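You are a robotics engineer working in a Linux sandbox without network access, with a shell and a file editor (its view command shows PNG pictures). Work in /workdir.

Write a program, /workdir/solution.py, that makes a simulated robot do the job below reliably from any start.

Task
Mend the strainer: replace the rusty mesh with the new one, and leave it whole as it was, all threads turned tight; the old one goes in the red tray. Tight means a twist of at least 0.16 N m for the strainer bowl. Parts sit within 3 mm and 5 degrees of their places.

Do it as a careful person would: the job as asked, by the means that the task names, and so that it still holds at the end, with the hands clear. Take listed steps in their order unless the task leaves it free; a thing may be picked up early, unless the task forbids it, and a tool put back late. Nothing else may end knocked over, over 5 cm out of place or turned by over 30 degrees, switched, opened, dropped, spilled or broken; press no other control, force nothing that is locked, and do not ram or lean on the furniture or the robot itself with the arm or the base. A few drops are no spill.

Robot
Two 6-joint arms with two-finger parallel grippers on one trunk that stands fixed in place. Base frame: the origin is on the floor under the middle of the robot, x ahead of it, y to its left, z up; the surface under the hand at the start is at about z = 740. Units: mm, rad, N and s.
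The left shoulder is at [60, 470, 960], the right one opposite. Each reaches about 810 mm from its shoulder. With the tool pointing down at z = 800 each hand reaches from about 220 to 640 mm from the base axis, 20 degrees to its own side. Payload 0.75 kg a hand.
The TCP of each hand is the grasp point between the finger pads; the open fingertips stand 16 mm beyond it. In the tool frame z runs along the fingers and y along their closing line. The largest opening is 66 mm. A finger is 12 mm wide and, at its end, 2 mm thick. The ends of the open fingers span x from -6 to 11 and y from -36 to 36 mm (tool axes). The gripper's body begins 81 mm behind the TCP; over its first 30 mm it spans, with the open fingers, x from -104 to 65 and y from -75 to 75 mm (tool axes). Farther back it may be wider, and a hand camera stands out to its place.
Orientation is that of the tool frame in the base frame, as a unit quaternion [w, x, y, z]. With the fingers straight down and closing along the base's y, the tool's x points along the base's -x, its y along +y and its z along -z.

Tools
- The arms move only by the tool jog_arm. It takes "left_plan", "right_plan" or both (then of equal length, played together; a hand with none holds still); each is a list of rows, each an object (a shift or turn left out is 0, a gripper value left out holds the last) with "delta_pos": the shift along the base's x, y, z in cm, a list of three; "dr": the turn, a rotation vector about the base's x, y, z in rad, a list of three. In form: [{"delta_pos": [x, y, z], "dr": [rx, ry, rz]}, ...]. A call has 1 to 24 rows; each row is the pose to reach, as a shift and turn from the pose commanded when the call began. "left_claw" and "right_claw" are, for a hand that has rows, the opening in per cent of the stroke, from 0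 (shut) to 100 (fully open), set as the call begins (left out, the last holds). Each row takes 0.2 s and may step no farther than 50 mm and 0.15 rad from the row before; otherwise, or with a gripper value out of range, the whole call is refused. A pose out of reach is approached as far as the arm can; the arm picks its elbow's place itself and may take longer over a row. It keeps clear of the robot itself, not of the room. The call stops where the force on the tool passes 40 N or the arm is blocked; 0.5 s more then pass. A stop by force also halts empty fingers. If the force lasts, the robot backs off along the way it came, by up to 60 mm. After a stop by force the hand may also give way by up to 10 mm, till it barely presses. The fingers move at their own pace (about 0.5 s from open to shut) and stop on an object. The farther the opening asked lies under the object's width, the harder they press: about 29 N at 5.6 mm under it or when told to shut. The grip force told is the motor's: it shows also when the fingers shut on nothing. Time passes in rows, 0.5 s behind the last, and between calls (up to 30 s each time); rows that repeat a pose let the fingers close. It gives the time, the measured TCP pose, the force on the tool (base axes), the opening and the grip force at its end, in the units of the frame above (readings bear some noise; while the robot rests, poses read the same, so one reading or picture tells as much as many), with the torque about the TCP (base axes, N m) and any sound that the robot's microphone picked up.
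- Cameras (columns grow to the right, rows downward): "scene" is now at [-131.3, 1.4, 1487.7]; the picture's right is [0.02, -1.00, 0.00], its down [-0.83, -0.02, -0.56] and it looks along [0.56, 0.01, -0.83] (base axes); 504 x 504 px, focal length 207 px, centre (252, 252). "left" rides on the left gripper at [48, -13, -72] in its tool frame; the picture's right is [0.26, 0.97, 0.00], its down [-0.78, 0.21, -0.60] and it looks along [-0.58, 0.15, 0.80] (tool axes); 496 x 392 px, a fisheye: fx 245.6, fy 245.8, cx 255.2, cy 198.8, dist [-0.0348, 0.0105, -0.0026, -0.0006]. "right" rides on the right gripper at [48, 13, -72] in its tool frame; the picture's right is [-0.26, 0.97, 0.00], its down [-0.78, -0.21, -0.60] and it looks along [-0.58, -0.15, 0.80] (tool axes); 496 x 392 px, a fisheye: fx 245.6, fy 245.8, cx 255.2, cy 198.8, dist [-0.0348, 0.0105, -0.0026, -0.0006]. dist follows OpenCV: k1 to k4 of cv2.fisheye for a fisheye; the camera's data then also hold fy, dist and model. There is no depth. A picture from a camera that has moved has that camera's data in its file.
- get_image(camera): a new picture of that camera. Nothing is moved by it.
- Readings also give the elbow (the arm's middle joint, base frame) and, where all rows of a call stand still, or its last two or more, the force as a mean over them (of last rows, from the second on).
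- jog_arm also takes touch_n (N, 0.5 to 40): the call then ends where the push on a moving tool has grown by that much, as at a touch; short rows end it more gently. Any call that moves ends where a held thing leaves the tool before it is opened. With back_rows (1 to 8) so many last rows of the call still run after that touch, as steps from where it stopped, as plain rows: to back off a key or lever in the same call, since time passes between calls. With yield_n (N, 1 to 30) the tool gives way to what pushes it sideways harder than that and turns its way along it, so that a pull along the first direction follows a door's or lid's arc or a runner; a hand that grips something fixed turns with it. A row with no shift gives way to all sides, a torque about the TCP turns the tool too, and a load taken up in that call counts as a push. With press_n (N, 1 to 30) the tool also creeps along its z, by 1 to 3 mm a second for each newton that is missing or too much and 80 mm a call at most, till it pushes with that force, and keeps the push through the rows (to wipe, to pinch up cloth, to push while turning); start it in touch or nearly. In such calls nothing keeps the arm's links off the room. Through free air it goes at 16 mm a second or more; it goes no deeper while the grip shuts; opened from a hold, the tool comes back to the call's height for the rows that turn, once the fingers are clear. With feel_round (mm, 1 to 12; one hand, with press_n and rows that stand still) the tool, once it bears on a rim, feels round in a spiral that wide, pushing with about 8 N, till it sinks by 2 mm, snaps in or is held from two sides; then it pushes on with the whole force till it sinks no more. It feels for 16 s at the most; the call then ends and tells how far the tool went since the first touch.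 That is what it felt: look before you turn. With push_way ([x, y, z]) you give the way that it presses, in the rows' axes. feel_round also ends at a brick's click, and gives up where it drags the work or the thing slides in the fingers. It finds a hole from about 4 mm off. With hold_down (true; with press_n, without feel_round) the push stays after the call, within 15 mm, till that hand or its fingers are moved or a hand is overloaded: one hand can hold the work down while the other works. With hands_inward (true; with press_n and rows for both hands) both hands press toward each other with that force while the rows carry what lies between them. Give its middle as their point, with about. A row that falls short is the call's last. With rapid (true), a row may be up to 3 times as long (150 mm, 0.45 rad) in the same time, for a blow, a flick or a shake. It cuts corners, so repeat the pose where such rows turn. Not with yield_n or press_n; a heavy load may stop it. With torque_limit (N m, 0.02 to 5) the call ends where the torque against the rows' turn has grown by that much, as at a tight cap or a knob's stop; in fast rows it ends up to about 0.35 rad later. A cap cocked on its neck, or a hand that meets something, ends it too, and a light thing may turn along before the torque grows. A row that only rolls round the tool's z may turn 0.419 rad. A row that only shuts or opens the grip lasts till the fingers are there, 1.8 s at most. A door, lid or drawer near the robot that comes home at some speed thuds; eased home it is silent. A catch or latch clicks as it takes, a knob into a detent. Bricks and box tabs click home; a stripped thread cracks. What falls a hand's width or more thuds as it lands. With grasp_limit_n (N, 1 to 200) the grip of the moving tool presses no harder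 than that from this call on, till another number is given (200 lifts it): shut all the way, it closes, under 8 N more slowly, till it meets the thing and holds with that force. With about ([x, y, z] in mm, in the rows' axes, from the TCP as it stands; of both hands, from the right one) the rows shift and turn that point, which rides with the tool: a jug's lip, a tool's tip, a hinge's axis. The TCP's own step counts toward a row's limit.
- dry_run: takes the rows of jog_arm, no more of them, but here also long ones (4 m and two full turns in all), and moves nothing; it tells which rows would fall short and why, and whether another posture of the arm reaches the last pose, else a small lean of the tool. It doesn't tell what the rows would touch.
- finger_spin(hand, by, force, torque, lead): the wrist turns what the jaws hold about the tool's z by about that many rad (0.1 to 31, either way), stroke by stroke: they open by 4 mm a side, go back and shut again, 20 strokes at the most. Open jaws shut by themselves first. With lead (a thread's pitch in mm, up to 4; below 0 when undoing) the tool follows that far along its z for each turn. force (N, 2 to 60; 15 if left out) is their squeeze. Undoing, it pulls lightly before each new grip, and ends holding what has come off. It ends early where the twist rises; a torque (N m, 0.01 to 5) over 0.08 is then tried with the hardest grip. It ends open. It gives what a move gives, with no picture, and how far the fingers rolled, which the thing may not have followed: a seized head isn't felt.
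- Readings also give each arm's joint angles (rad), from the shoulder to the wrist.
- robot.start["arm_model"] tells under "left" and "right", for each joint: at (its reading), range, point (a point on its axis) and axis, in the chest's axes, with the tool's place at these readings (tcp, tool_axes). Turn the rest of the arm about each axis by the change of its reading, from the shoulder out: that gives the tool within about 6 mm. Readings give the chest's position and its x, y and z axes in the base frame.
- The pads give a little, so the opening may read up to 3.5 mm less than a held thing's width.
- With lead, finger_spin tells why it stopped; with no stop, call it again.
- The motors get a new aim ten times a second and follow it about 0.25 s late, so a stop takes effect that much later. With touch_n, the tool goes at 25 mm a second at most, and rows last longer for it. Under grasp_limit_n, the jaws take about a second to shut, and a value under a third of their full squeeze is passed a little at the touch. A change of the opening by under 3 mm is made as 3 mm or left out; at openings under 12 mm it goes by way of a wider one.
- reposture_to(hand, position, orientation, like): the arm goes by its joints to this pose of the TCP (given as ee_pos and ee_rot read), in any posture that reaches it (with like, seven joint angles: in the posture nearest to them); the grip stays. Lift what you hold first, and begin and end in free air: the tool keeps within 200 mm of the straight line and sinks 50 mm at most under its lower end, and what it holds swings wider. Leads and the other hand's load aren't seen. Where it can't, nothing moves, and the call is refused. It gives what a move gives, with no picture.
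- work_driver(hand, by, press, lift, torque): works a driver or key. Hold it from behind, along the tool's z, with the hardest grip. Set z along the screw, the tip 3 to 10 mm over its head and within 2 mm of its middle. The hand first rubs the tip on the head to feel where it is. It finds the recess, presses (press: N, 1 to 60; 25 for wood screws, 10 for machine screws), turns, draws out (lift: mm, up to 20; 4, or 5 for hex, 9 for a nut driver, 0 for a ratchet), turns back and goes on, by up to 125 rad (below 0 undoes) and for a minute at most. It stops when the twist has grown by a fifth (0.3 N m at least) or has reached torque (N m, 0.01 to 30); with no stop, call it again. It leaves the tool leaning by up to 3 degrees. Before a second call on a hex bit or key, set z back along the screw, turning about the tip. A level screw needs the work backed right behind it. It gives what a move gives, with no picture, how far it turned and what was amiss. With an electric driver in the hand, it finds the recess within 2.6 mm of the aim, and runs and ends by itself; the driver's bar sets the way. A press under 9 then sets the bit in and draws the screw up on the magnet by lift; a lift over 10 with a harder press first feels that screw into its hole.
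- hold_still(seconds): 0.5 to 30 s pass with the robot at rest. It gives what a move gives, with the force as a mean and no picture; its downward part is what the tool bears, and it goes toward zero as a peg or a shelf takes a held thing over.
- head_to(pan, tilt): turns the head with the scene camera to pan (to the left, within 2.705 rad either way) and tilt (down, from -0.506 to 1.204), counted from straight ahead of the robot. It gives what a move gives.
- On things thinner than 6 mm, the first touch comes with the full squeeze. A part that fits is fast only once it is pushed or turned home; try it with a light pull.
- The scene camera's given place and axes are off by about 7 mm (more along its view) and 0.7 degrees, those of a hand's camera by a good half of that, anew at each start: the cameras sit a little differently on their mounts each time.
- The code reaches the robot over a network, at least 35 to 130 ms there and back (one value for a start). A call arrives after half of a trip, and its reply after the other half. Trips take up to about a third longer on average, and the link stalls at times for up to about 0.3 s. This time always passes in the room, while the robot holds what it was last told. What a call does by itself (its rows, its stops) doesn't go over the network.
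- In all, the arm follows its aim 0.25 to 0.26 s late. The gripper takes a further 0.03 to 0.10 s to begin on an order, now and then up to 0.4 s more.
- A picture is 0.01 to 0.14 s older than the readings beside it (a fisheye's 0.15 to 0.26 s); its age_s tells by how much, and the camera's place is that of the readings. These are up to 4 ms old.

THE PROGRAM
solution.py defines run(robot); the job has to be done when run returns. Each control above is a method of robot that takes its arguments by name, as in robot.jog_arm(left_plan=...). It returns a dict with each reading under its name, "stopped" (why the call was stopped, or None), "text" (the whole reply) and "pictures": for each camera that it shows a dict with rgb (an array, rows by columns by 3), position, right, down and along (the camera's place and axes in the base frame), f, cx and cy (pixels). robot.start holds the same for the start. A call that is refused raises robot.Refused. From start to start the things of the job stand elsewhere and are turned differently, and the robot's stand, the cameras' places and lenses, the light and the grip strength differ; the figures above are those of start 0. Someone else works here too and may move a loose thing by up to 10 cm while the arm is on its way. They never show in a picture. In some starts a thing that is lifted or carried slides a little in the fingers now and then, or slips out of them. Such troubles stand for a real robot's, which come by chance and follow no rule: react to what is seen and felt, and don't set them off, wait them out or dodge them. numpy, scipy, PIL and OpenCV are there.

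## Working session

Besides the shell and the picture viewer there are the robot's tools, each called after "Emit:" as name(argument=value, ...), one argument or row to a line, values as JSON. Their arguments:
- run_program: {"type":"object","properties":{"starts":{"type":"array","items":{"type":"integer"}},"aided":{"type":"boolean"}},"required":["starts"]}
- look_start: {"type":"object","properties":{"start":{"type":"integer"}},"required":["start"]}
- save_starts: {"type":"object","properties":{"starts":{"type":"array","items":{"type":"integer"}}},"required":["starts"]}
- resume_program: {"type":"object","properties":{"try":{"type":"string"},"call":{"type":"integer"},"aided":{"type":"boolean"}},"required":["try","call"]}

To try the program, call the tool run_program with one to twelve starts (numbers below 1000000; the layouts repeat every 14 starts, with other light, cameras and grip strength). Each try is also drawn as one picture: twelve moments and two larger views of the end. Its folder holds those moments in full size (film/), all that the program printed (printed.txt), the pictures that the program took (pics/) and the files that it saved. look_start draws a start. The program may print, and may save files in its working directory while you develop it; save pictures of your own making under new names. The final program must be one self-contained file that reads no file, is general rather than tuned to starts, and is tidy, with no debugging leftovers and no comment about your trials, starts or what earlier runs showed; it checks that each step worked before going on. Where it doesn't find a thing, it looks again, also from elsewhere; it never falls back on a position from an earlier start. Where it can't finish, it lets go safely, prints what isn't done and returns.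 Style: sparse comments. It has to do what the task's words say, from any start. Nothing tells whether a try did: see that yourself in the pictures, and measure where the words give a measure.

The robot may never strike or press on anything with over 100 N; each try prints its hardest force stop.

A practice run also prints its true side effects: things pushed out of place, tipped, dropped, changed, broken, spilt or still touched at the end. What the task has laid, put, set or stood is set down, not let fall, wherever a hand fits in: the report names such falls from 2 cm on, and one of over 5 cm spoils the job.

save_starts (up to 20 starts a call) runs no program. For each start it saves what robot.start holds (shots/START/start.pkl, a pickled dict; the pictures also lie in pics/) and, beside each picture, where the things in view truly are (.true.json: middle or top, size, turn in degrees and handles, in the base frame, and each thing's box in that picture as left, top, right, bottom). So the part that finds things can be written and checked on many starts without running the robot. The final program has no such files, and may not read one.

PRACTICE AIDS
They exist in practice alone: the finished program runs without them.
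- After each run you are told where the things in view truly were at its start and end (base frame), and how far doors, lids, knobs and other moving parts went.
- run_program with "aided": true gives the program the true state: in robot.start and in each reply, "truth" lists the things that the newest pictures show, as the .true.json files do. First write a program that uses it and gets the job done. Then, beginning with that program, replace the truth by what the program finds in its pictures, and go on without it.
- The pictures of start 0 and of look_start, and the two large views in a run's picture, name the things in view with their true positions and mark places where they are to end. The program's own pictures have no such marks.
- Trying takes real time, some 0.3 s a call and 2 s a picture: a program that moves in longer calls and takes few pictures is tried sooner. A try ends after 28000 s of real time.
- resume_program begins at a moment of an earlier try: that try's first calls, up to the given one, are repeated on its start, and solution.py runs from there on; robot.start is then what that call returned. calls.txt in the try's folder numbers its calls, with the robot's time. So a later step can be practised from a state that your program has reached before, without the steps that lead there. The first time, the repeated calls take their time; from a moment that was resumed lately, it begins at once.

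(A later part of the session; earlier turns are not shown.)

```bash
cd /workdir && sed -n '/live from/,$p' runs/012_start0/printed.txt | cut -c1-420 | head -34
```

```text
--- live from here ---
[237] ('strainer head', [431.0, -101.0, 799.0], -77.0, 0) ('rusty mesh', [428.0, -103.0, 896.0], -77.0, 0)
[238]   rel [ -1.5   1.5 130.6] tilt [ 1.  -0.2] grasp [12.5  0.4 48.6] [-18.1  -0.9 -54.3] H [437.  -99.7 740.2] sc 0.83 0.69 [1.0, 1.3, -7.2]
[240]   rel [  0.4   1.3 122.6] tilt [0.9 0.5] grasp [12.5  0.4 48.6] [-18.1  -0.9 -54.4] H [436.8 -99.6 740.4] sc 0.84 0.68 [-0.3, -1.4, 3.9]
[240] === try (0, 0) 
[242]   rel [ 0.7  1.5 78.2] tilt [0.4 0.5] grasp [12.3  0.4 48.5] [-17.9  -0.9 -54.4] H [ 436.8 -100.   741. ] sc 0.79 0.70 [1.4, 0.8, 4.2]
[244]   rel [ 0.5  1.7 73. ] tilt [0.4 0.5] grasp [12.7  0.4 48.1] [-18.   -1.  -54.4] H [ 437.  -100.2  741. ] sc 0.78 0.69 [0.4, 1.4, 3.8]
[246]   rel [ 0.1 -0.1 63.9] tilt [1.3 0.7] grasp [13.2  0.3 47.9] [-18.9  -0.7 -54.1] H [436.6 -99.9 741.3] sc 0.77 0.67 [0.5, 2.3, 3.8]
[246] ('strainer head', [431.0, -101.0, 799.0], -77.0, 0) ('rusty mesh', [431.0, -102.0, 829.0], -77.0, 1)
[247] home [-0.3 -0.2 -4. ]
[248]   rel [ 1.3  0.1 58.6] tilt [0.7 0.7] grasp [12.9  0.3 48.2] [-18.7  -0.7 -54.2] H [ 436.6 -100.2  741.3] sc 0.75 0.67 [-1.0, 0.1, 9.0]
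[248] ('strainer head', [431.0, -101.0, 799.0], -77.0, 0) ('rusty mesh', [431.0, -101.0, 824.0], -77.0, 1)
[249] === try (0, 0) 
[251]   rel [ 0.5  0.7 79.6] tilt [ 0.9 -0.2] grasp [13.3  0.4 48.1] [-19.4  -0.9 -53.9] H [436.8 -99.8 741. ] sc 0.80 0.70 [1.2, 1.0, 4.1]
[253]   rel [ 0.7  1.1 73. ] tilt [0.4 0.6] grasp [13.5  0.5 47.9] [-19.4  -0.9 -53.9] H [ 436.6 -100.   741.2] sc 0.74 0.70 [-0.6, 0.7, 2.0]
[255]   rel [ 0.9  0.5 64.9] tilt [1.6 0.9] grasp [14.4  0.2 47.7] [-20.7  -0.6 -53.4] H [ 436.6 -100.5  741.4] sc 0.76 0.69 [0.4, 1.6, 4.7]
[255] ('strainer head', [431.0, -101.0, 799.0], -77.0, 0) ('rusty mesh', [431.0, -101.0, 831.0], -77.0, 1)
[256] home [-0.4 -0.5 -3.7]
[257]   rel [ 1.1  0.4 58.4] tilt [1.3 0.8] grasp [14.1  0.2 47.7] [-20.4  -0.6 -53.5] H [ 436.5 -100.2  741.6] sc 0.75 0.68 [0.1, 0.2, 8.7]
[257] ('strainer head', [431.0, -101.0, 799.0], -77.0, 0) ('rusty mesh', [431.0, -100.0, 824.0], -77.0, 1)
[258] === try (1.5, 0) dither
[260]   rel [ 2.2  1.2 80.8] tilt [ 0.8 -0.1] grasp [14.5  0.4 47.7] [-21.   -0.8 -53.3] H [ 437.  -100.4  741.3] sc 0.82 0.71 [0.8, 0.4, 4.9]
[262]   rel [ 1.6 -0.6 73.3] tilt [0.7 0.5] grasp [14.5  0.3 47.7] [-20.9  -0.7 -53.3] H [ 436.7 -100.2  741.3] sc 0.78 0.69 [-0.5, -0.1, 3.4]
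[264]   rel [ 2.4  0.5 68.4] tilt [2.5 0.7] grasp [15.9  0.  47.2] [-23.3  -0.4 -52.4] H [ 436.9 -100.2  741.1] sc 0.76 0.68 [0.4, -1.5, 7.7]
[264] ('strainer head', [431.0, -101.0, 799.0], -77.0, 0) ('rusty mesh', [433.0, -99.0, 834.0], -78.0, 2)
[265] dither 1.5 [-0.  -0.4 -0.1] [-2.9, -4.3, 1.6]
[266] dither 1.5 [ 0.2 -0.4 -0. ] [-3.6, -4.4, 1.9]
[267] dither 1.5 [ 0.5 -0.3  0.2]
[268] home [-1.4 -2.1 -4.3]
[269]   rel [ 1.3  0.2 58.7] tilt [3.8 0.9] grasp [16.2 -0.2 47.2] [-24.4  -0.2 -51.9] H [ 437.  -100.   741.8] sc 0.75 0.66 [1.5, 1.2, 9.9]
[269] ('strainer head', [431.0, -101.0, 799.0], -77.0, 0) ('rusty mesh', [432.0, -100.0, 825.0], -78.0, 3)
[270] === try (0, -2) dither
[272]   rel [ 1.2 -0.5 80.8] tilt [0.7 0.1] grasp [16.8  0.  46.8] [-24.8  -0.3 -51.6] H [ 436.5 -100.4  742.1] sc 0.82 0.71 [1.0, 0.2, 3.5]
[274]   rel [ 0.1 -2.1 72.4] tilt [0.9 0.6] grasp [17.  -0.  46.7] [-24.9  -0.3 -51.6] H [ 436.4 -100.7  742.2] sc 0.76 0.71 [-3.4, -4.1, 2.1]
```

```bash
cd /workdir && cat build.sh && ls -la src tools runs && cat src/10_geometry.py src/20_vision.py
```

```text
#!/bin/sh
# usage: build.sh [dev files...]
cd /workdir; cat src/[0-9][0-9]_*.py > solution.py
if [ $# -gt 0 ]; then cat src/dev_proxy.py >> solution.py; for f in "$@"; do cat src/$f.py >> solution.py; done; fi
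python3 -m py_compile solution.py
runs:
total 64
drwxr-xr-x 16 agent agent 4096 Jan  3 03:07 .
drwxr-xr-x  9 agent agent 4096 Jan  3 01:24 ..
drwxr-xr-x  4 agent agent 4096 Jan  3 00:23 002_start12
drwxr-xr-x  4 agent agent 4096 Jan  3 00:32 004_start0
drwxr-xr-x  4 agent agent 4096 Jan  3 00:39 005_start0
drwxr-xr-x  4 agent agent 4096 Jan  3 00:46 006_start0
drwxr-xr-x  4 agent agent 4096 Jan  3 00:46 006_start6
drwxr-xr-x  4 agent agent 4096 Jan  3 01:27 007_start1
drwxr-xr-x  4 agent agent 4096 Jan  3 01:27 007_start10
drwxr-xr-x  4 agent agent 4096 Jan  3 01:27 007_start18
drwxr-xr-x  4 agent agent 4096 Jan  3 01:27 007_start7
drwxr-xr-x  4 agent agent 4096 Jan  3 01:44 008_start0
drwxr-xr-x  4 agent agent 4096 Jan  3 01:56 009_start0
drwxr-xr-x  4 agent agent 4096 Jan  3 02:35 010_start0
drwxr-xr-x  4 agent agent 4096 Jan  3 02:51 011_start0
drwxr-xr-x  4 agent agent 4096 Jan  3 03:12 012_start0

src:
total 104
drwxr-xr-x 2 agent agent  4096 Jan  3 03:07 .
drwxr-xr-x 9 agent agent  4096 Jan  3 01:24 ..
-rw-r--r-- 1 agent agent  1455 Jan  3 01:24 10_geometry.py
-rw-r--r-- 1 agent agent 15308 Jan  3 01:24 20_vision.py
-rw-r--r-- 1 agent agent  1493 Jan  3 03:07 30_shapes.py
-rw-r--r-- 1 agent agent  9488 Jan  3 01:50 40_arm.py
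-rw-r--r-- 1 agent agent  2648 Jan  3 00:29 dev_base.py
-rw-r--r-- 1 agent agent  1593 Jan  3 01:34 dev_proxy.py
-rw-r--r-- 1 agent agent  1217 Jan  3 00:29 exp1.py
-rw-r--r-- 1 agent agent  2132 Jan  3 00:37 exp2.py
-rw-r--r-- 1 agent agent  1533 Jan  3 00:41 exp3.py
-rw-r--r-- 1 agent agent  1383 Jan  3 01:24 exp4.py
-rw-r--r-- 1 agent agent  4348 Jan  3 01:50 exp5.py
-rw-r--r-- 1 agent agent  4608 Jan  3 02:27 exp6.py
-rw-r--r-- 1 agent agent  7768 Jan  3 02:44 exp7.py
-rw-r--r-- 1 agent agent 10450 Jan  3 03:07 exp8.py

tools:
total 68
drwxr-xr-x 2 agent agent 4096 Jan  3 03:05 .
drwxr-xr-x 9 agent agent 4096 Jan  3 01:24 ..
-rw-r--r-- 1 agent agent 6415 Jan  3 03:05 dims.py
-rw-r--r-- 1 agent agent  913 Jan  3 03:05 dims2.py
-rw-r--r-- 1 agent agent  427 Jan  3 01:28 dl.py
-rw-r--r-- 1 agent agent 3584 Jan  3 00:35 fing.py
-rw-r--r-- 1 agent agent 5693 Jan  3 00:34 fit0.py
-rw-r--r-- 1 agent agent  797 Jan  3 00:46 kin.py
-rw-r--r-- 1 agent agent 2744 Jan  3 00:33 lib.py
-rw-r--r-- 1 agent agent  774 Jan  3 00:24 mont.py
-rw-r--r-- 1 agent agent  924 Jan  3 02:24 srv.py
-rw-r--r-- 1 agent agent 3217 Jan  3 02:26 srv2.py
-rw-r--r-- 1 agent agent 2292 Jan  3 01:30 t1.py
-rw-r--r-- 1 agent agent 1404 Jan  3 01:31 t2.py
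-rw-r--r-- 1 agent agent 1697 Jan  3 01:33 t3.py
"""Mend the strainer: take it apart, swap the rusty mesh for the new one, rebuild it."""
import math

import cv2
import numpy as np
from scipy.spatial.transform import Rotation

X, Y, Z = np.eye(3)
TABLE = 740.0


class Trouble(Exception):
    """A step did not work."""


def turn(vector):
    return Rotation.from_rotvec(vector).as_matrix()


def turn_of(R):
    return Rotation.from_matrix(R).as_rotvec()


def unit(v):
    return v / (np.linalg.norm(v, axis=-1, keepdims=True) + 1e-12)


def heading(yaw):
    return np.array([math.cos(yaw), math.sin(yaw), 0.0])


def bearing(v):
    return math.atan2(v[1], v[0])


def wrap(angle, period=2 * math.pi):
    return (angle + period / 2) % period - period / 2


def between(a, b):
    """The least turn that takes direction a to direction b, as a rotation vector."""
    axis = np.cross(a, b)
    return unit(axis) * math.atan2(np.linalg.norm(axis), a @ b)


def pose(p=(0, 0, 0), R=np.eye(3)):
    T = np.eye(4)
    T[:3, :3], T[:3, 3] = R, p
    return T


def inverse(T):
    return pose(-T[:3, :3].T @ T[:3, 3], T[:3, :3].T)


def apply(T, points):
    return np.asarray(points, float) @ T[:3, :3].T + T[:3, 3]


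def shifted(T, step):
    return pose(step) @ T


def attitude(yaw, tilt=0.0):
    """Tool axes: fingers down, then swung outward by tilt toward the heading yaw."""
    return turn(yaw * Z) @ turn(-tilt * Y) @ np.diag([-1.0, 1.0, -1.0])


def flat(v):
    return math.hypot(v[0], v[1])


# ---------------------------------------------------------------- shapes and edge fitting

class Shape:
    """Edges and solids of a thing about its z axis.

    rims: (r, z); walls: (r, z0, z1), opaque drums; glass: clear drums;
    rings: closed polygons; boxes: (low corner, high corner), which only hide edges.
    """

    def __init__(self, rims=(), walls=(), glass=(), rings=(), boxes=()):
        self.rims, self.walls, self.glass = list(rims), list(walls), list(glass)
        self.rings, self.boxes = list(rings), list(boxes)
        lines = [self.circle(r, z) for r, z in self.rims]
        lines += [self.line(a, b) for ring in self.rings
                  for a, b in zip(ring, np.roll(ring, 1, axis=0))]
        self.fixed = lines

    @staticmethod
    def circle(r, z):
        n = max(12, int(math.pi * r))
        a = np.arange(n) * 2 * math.pi / n
        return (np.c_[r * np.cos(a), r * np.sin(a), np.full(n, z)],
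                np.c_[-np.sin(a), np.cos(a), np.zeros(n)] * 2 * math.pi * r / n)

    @staticmethod
    def line(a, b):
        a, b = np.array(a, float), np.array(b, float)
        n = max(2, int(np.linalg.norm(b - a) / 3))
        return a + np.outer((np.arange(n) + 0.5) / n, b - a), np.tile((b - a) / n, (n, 1))

    def carrying(self, other, height=0.0):
        up = height * Z
        return Shape(self.rims + [(r, z + height) for r, z in other.rims],
                     self.walls + [(r, a + height, b + height) for r, a, b in other.walls],
                     self.glass + [(r, a + height, b + height) for r, a, b in other.glass],
                     self.rings + [ring + up for ring in other.rings],
                     self.boxes + [(lo + up, hi + up) for lo, hi in other.boxes])

    def edges(self, eye):
        """Edge points that show from eye, and the step along the edge at each."""
        lines = list(self.fixed)
        for r, z0, z1 in self.walls + self.glass:
            if flat(eye) > r * 1.05:
                for side in (-1, 1):
                    foot = r * heading(bearing(eye) + side * math.acos(r / flat(eye)))
                    lines.append(self.line(foot + z0 * Z, foot + z1 * Z))
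        points, steps = (np.concatenate(part) for part in zip(*lines))
        seen = ~self.hides(eye, points, -0.3)
        return points[seen], steps[seen]

    def hides(self, eye, points, margin):
        d = points - eye
        d = np.where(np.abs(d) < 1e-9, 1e-9, d)
        hidden = np.zeros(len(points), bool)
        a, b = (d[:, :2] ** 2).sum(1), d[:, :2] @ eye[:2]
        for r, z0, z1 in self.walls:
            disc = b * b - a * (eye[:2] @ eye[:2] - (r + margin) ** 2)
            root = np.sqrt(np.maximum(disc, 0))
            u, v = (z0 - margin - eye[2]) / d[:, 2], (z1 + margin - eye[2]) / d[:, 2]
            enter = np.maximum(np.maximum((-b - root) / a, np.minimum(u, v)), 0)
            leave = np.minimum(np.minimum((-b + root) / a, np.maximum(u, v)), 1)
            hidden |= (disc > 0) & (leave > enter)
        for lo, hi in self.boxes:
            u, v = (lo - margin - eye) / d, (hi + margin - eye) / d
            enter = np.maximum(np.minimum(u, v).max(1), 0)
            hidden |= np.minimum(np.maximum(u, v).min(1), 1) > enter
        return hidden


class View:
    """A picture with its camera's pose."""

    BINS = 12

    def __init__(self, picture, T=None):
        self.lens = picture
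        self.rgb = cv2.GaussianBlur(np.asarray(picture["rgb"], np.float32), (0, 0), 0.7)
        self.size = np.array(self.rgb.shape[1::-1])
        self.T = self.given(picture) if T is None else T
        self.open = np.ones(self.rgb.shape[:2], np.uint8)
        if "dist" in picture:
            v, u = np.indices(self.open.shape)
            self.open[np.hypot(u - picture["cx"], v - picture["cy"]) > 1.02 * picture["f"]] = 0
        self.open[:3] = self.open[-3:] = self.open[:, :3] = self.open[:, -3:] = 0
        self._response = None

    @staticmethod
    def given(picture):
        u, _, v = np.linalg.svd(np.array([picture[k] for k in ("right", "down", "along")]).T)
        return pose(picture["position"], u @ v)

    @property
    def eye(self):
        return self.T[:3, 3]

    def stretch(self, angle):
        k, a2 = self.lens["dist"], angle * angle
        return 1 + a2 * (k[0] + a2 * (k[1] + a2 * (k[2] + a2 * k[3])))

    def project(self, points):
        q = (points - self.eye) @ self.T[:3, :3]
        if "dist" in self.lens:
            r = np.hypot(q[..., 0], q[..., 1]) + 1e-9
            angle = np.minimum(np.arctan2(r, q[..., 2]), 1.6)
            scale = angle * self.stretch(angle) / r
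        else:
            scale = 1 / np.maximum(q[..., 2], 1e-3)
        lens = self.lens
        return (q[..., :2] * scale[..., None] * [lens["f"], lens.get("fy", lens["f"])]
                + [lens["cx"], lens["cy"]])

    def ray(self, uv):
        lens = self.lens
        xy = (np.asarray(uv, float) - [lens["cx"], lens["cy"]]) / [lens["f"], lens.get("fy", lens["f"])]
        r = np.linalg.norm(xy, axis=-1, keepdims=True) + 1e-9
        angle = np.arctan(r)
        if "dist" in lens:
            for _ in range(8):
                angle = r / self.stretch(angle)
        return np.concatenate([np.sin(angle) * xy / r, np.cos(angle)], -1) @ self.T[:3, :3].T

    def on_level(self, uv, z):
        d = self.ray(uv)
        return self.eye + d * (z - self.eye[2]) / np.minimum(d[..., 2:], -1e-3)

    def pixel(self, uv):
        q = np.clip(np.rint(uv), 0, self.size - 1).astype(int)
        return q[..., 1], q[..., 0]

    def shows(self, uv):
        return self.open[self.pixel(uv)] > 0

    def colour(self, uv):
        uv = np.asarray(uv, np.float32)
        return cv2.remap(self.rgb, uv[..., 0], uv[..., 1], cv2.INTER_LINEAR,
                         borderMode=cv2.BORDER_REPLICATE)

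    def outline(self, shape, T, blockers=()):
        """Model points of the visible edges, their pixels, normals and weights."""
        points, steps = shape.edges(apply(inverse(T), self.eye))
        world = apply(T, points)
        uv = self.project(world)
        along = (self.project(apply(T, points + 0.05 * steps)) - uv) / 0.05
        seen = self.shows(uv)
        for other, at in blockers:
            back = inverse(at)
            seen &= ~other.hides(apply(back, self.eye), apply(back, world), 1.0)
        weight = np.minimum(np.linalg.norm(along, axis=1) / 4, 1.5)
        return points[seen], uv[seen], (unit(along)[:, ::-1] * [-1, 1])[seen], weight[seen]

    def crossings(self, uv, normal, span, keep=4):
        """The clearest edges across each normal: their offsets and strengths (0 to 1)."""
        s = np.arange(-span - 1.5, span + 1.6, 0.5)
        across = uv[:, None] + s[None, :, None] * normal[:, None]
        tangent = (normal[:, ::-1] * [-1, 1])[:, None]
        profile = sum(self.colour(across + k * tangent) for k in (-1.5, 0, 1.5)) / 3
        slope = np.linalg.norm(profile[:, 2:] - profile[:, :-2], axis=2)
        a, b, c = slope[:, :-2], slope[:, 1:-1], slope[:, 2:]
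        floor = 2.5 + 0.03 * profile[:, 2:-2].mean(2)
        strength = np.where((b > a) & (b >= c), b ** 3 / (b ** 3 + floor ** 3), 0)
        offset = s[2:-2] + np.clip(0.25 * (a - c) / np.minimum(a - 2 * b + c, -1e-6), -0.5, 0.5)
        best = np.argsort(-strength, axis=1)[:, :keep]
        return np.take_along_axis(offset, best, 1), np.take_along_axis(strength, best, 1)

    def response(self):
        """For each edge direction, a smooth map of how well the picture shows such an edge."""
        if self._response is None:
            gx, gy = (cv2.Sobel(self.rgb, cv2.CV_32F, dx, 1 - dx) / 8 for dx in (1, 0))
            xx, xy, yy = (cv2.GaussianBlur((a * b).sum(2), (0, 0), 0.8)
                          for a, b in ((gx, gx), (gx, gy), (gy, gy)))
            energy = xx + yy
            norm = energy + 0.5 * cv2.GaussianBlur(energy, (0, 0), 3) + (2.5 + 0.03 * self.rgb.mean(2)) ** 2
            maps = []
            for k in range(self.BINS):
                c, s = math.cos(k * 2 * math.pi / self.BINS), math.sin(k * 2 * math.pi / self.BINS)
                aligned = np.maximum(((xx - yy) * c + 2 * xy * s) / (energy + 1e-6), 0)
                maps.append(cv2.GaussianBlur(aligned ** 2 * energy / norm * self.open, (0, 0), 1.0))
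            self._response = np.array(maps)
        return self._response

    def slide(self, uv, normal, weight, shifts):
        """Edge support for an outline at each of several pixel shifts."""
        bins = np.rint(np.arctan2(normal[:, 1], normal[:, 0]) * self.BINS / math.pi).astype(int)
        rows, cols = self.pixel(uv[None] + shifts[:, None])
        return self.response()[bins % self.BINS, rows, cols] @ weight / (weight.sum() + 5)


class Fit:
    def __init__(self, T, score, length):
        self.T, self.score, self.length = T, score, length

    @property
    def p(self):
        return self.T[:3, 3]

    @property
    def axis(self):
        return self.T[:3, 2]


def refine(view, shape, T, spread, prior=None, blockers=(), blur=3.0):
    """Draw a shape's pose onto the picture's edges.

    spread: how far the pose may stray from the prior, as three turns about the
    shape's own axes and three shifts along the world's.
    """
    prior = T if prior is None else prior
    stiff = 1 / np.asarray(spread, float) ** 2
    score = length = 0.0
    for sigma in [s for s in (5.0, 3.0, 2.0, 1.3, 0.9, 0.7) if s <= blur]:
        points, uv, normal, weight = view.outline(shape, T, blockers)
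        if len(points) < 8:
            return Fit(T, 0.0, 0.0)
        offset, strength = view.crossings(uv, normal, math.ceil(3 * sigma))
        world = apply(T, points)
        moves = [np.cross(T[:3, k], world - T[:3, 3]) for k in range(3)] + list(np.eye(3))
        J = np.stack([((view.project(world + 1e-3 * m) - uv) * normal).sum(1) / 1e-3 for m in moves], 1)
        strayed = np.r_[turn_of(prior[:3, :3].T @ T[:3, :3]), T[:3, 3] - prior[:3, 3]]
        step = np.zeros(6)
        for _ in range(4):
            like = strength * np.exp(-0.5 * ((offset - (J @ step)[:, None]) / sigma) ** 2)
            share = like / (like.sum(1, keepdims=True) + 0.25) * weight[:, None] / (1 + sigma) ** 2
            step = np.linalg.solve(J.T @ (J * share.sum(1)[:, None]) + np.diag(stiff),
                                   J.T @ (share * offset).sum(1) - stiff * strayed)
        T = pose(T[:3, 3] + step[3:], T[:3, :3] @ turn(step[:3]))
        near = strength * np.exp(-0.5 * (offset - (J @ step)[:, None]) ** 2)
        length = weight.sum()
        score = near.max(1) @ weight / (length + 5)
    return Fit(T, score, length)


def pixel_grid(radius, step):
    a = np.arange(-(radius // step), radius // step + 1) * step
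    grid = np.stack(np.meshgrid(a, a), -1).reshape(-1, 2)
    return grid[np.hypot(*grid.T) <= radius]


def sweep(view, shape, guesses, radius, height, blockers=(), keep=4):
    """The likeliest poses within radius (mm, level) of the guesses, by sliding their outlines.

    height: the point of the shape's axis that the shift is reckoned for.
    """
    found = []
    for T in guesses:
        _, uv, normal, weight = view.outline(shape, T, blockers)
        if len(uv) < 8:
            continue
        anchor = apply(T, height * Z)
        scale = view.lens["f"] / np.linalg.norm(anchor - view.eye)
        shifts = pixel_grid(radius * scale + 2, 2 if radius * scale > 12 else 1)
        thin = slice(None, None, 1 + len(uv) // 160)
        support = view.slide(uv[thin], normal[thin], weight[thin], shifts)
        for _ in range(min(keep, 3)):
            k = support.argmax()
            moved = view.on_level(view.project(anchor) + shifts[k], anchor[2]) - anchor
            found.append((support[k], shifted(T, moved)))
            support = np.where(np.hypot(*(shifts - shifts[k]).T) < 5, -1, support)
    found.sort(key=lambda f: -f[0])
    best = []
    for _, T in found:
        if len(best) < keep and all(np.linalg.norm(T[:3, 3] - B[:3, 3]) > 3
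                                    or np.abs(T[:3, :3] - B[:3, :3]).max() > 0.12 for B in best):
            best.append(T)
    return best


# ---------------------------------------------------------------- the fingers in the picture

def finger_corners(width, side):
    """Tool-frame corners of a finger's outline: root, the tip's two ends, the back."""
    corners = np.array([[-23.35, 5.68, -45], [-2.06, 0, 16], [8.17, 0.14, 16], [13.02, 12.57, -10]])
    return (corners + [0, width / 2, 0]) * [1, side, 1]


def mask_fingers(view, tool, width):
    for side in (-1, 1):
        root, low, high, back = finger_corners(width, side)
        chain = [low + 1.6 * (root - low), low, high, high + 2.6 * (back - high),
                 np.array([10, side * (width / 2 + 70), -70]), low + 1.6 * (root - low)]
        border = np.concatenate([np.linspace(a, b, 8) for a, b in zip(chain, chain[1:])])
        polygon = [np.rint(view.project(apply(tool, border))).astype(np.int32)]
        cv2.fillPoly(view.open, polygon, 0)
        cv2.polylines(view.open, polygon, True, 0, 4)


def find_mount(pictures, nominal, width):
    """The camera's true pose in the tool frame, from the outline of the fingers."""
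    points, steps = [], []
    for side in (-1, 1):
        root, low, high, back = finger_corners(width, side)
        for a, b, start, end, n in ((high, low, 0.2, 0.8, 8), (low, root, 0.04, 1, 24), (back, high, 0, 0.95, 16)):
            points.append(a + np.outer(np.linspace(start, end, n), b - a))
            steps.append(np.tile(side * unit(b - a), (n, 1)))
    points, steps = np.concatenate(points), np.concatenate(steps)
    view = View(pictures[0], nominal)
    view.rgb = np.mean([View(p).rgb.max(2) for p in pictures], 0)

    def outline():
        uv = view.project(points)
        return uv, unit(view.project(points + 0.1 * steps) - uv)[:, ::-1] * [-1, 1]

    normal = outline()[1]
    a = np.arange(-12, 12.1, 1.5)
    grid = np.stack(np.meshgrid(a, a, a), -1).reshape(-1, 3)
    uv = view.project(points[None] - grid[:, None])
    contrast = np.log((view.colour(uv + 3 * normal) + 10) / (view.colour(uv - 3 * normal) + 10))
    view.T = shifted(nominal, grid[np.clip(contrast, -0.6, 0.6).mean(1).argmax()])
    stiff = 0.5 / np.array([0.005] * 3 + [4.0] * 3) ** 2
    for span in (8, 6, 4, 3, 2, 2):
        uv, normal = outline()
        s = np.arange(-span - 0.5, span + 0.6, 0.5)
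        profile = view.colour(uv[:, None] + s[None, :, None] * normal[:, None])
        rise = np.maximum(profile[:, 2:] - profile[:, :-2], 0)
        peak = (rise / (profile[:, :-2] + 10)).argmax(1)
        rise = rise ** 3 * (np.abs(np.arange(rise.shape[1]) - peak[:, None]) <= 4) + 1e-9
        offset = rise @ s[1:-1] / rise.sum(1)
        moves = [np.cross(points - view.eye, axis) for axis in np.eye(3)] + list(-np.eye(3))
        J = np.stack([((view.project(points + 1e-3 * m) - uv) * normal).sum(1) / 1e-3 for m in moves], 1)
        w = (rise.max(1) > 500) / (1 + (offset / (0.3 * span)) ** 2)
        strayed = np.r_[turn_of(view.T[:3, :3] @ nominal[:3, :3].T), view.eye - nominal[:3, 3]]
        step = np.linalg.solve(J.T @ (J * w[:, None]) + np.diag(stiff), J.T @ (w * offset) - stiff * strayed)
        view.T = pose(view.eye + step[3:], turn(step[:3]) @ view.T[:3, :3])
    return view.T, w.mean()
```

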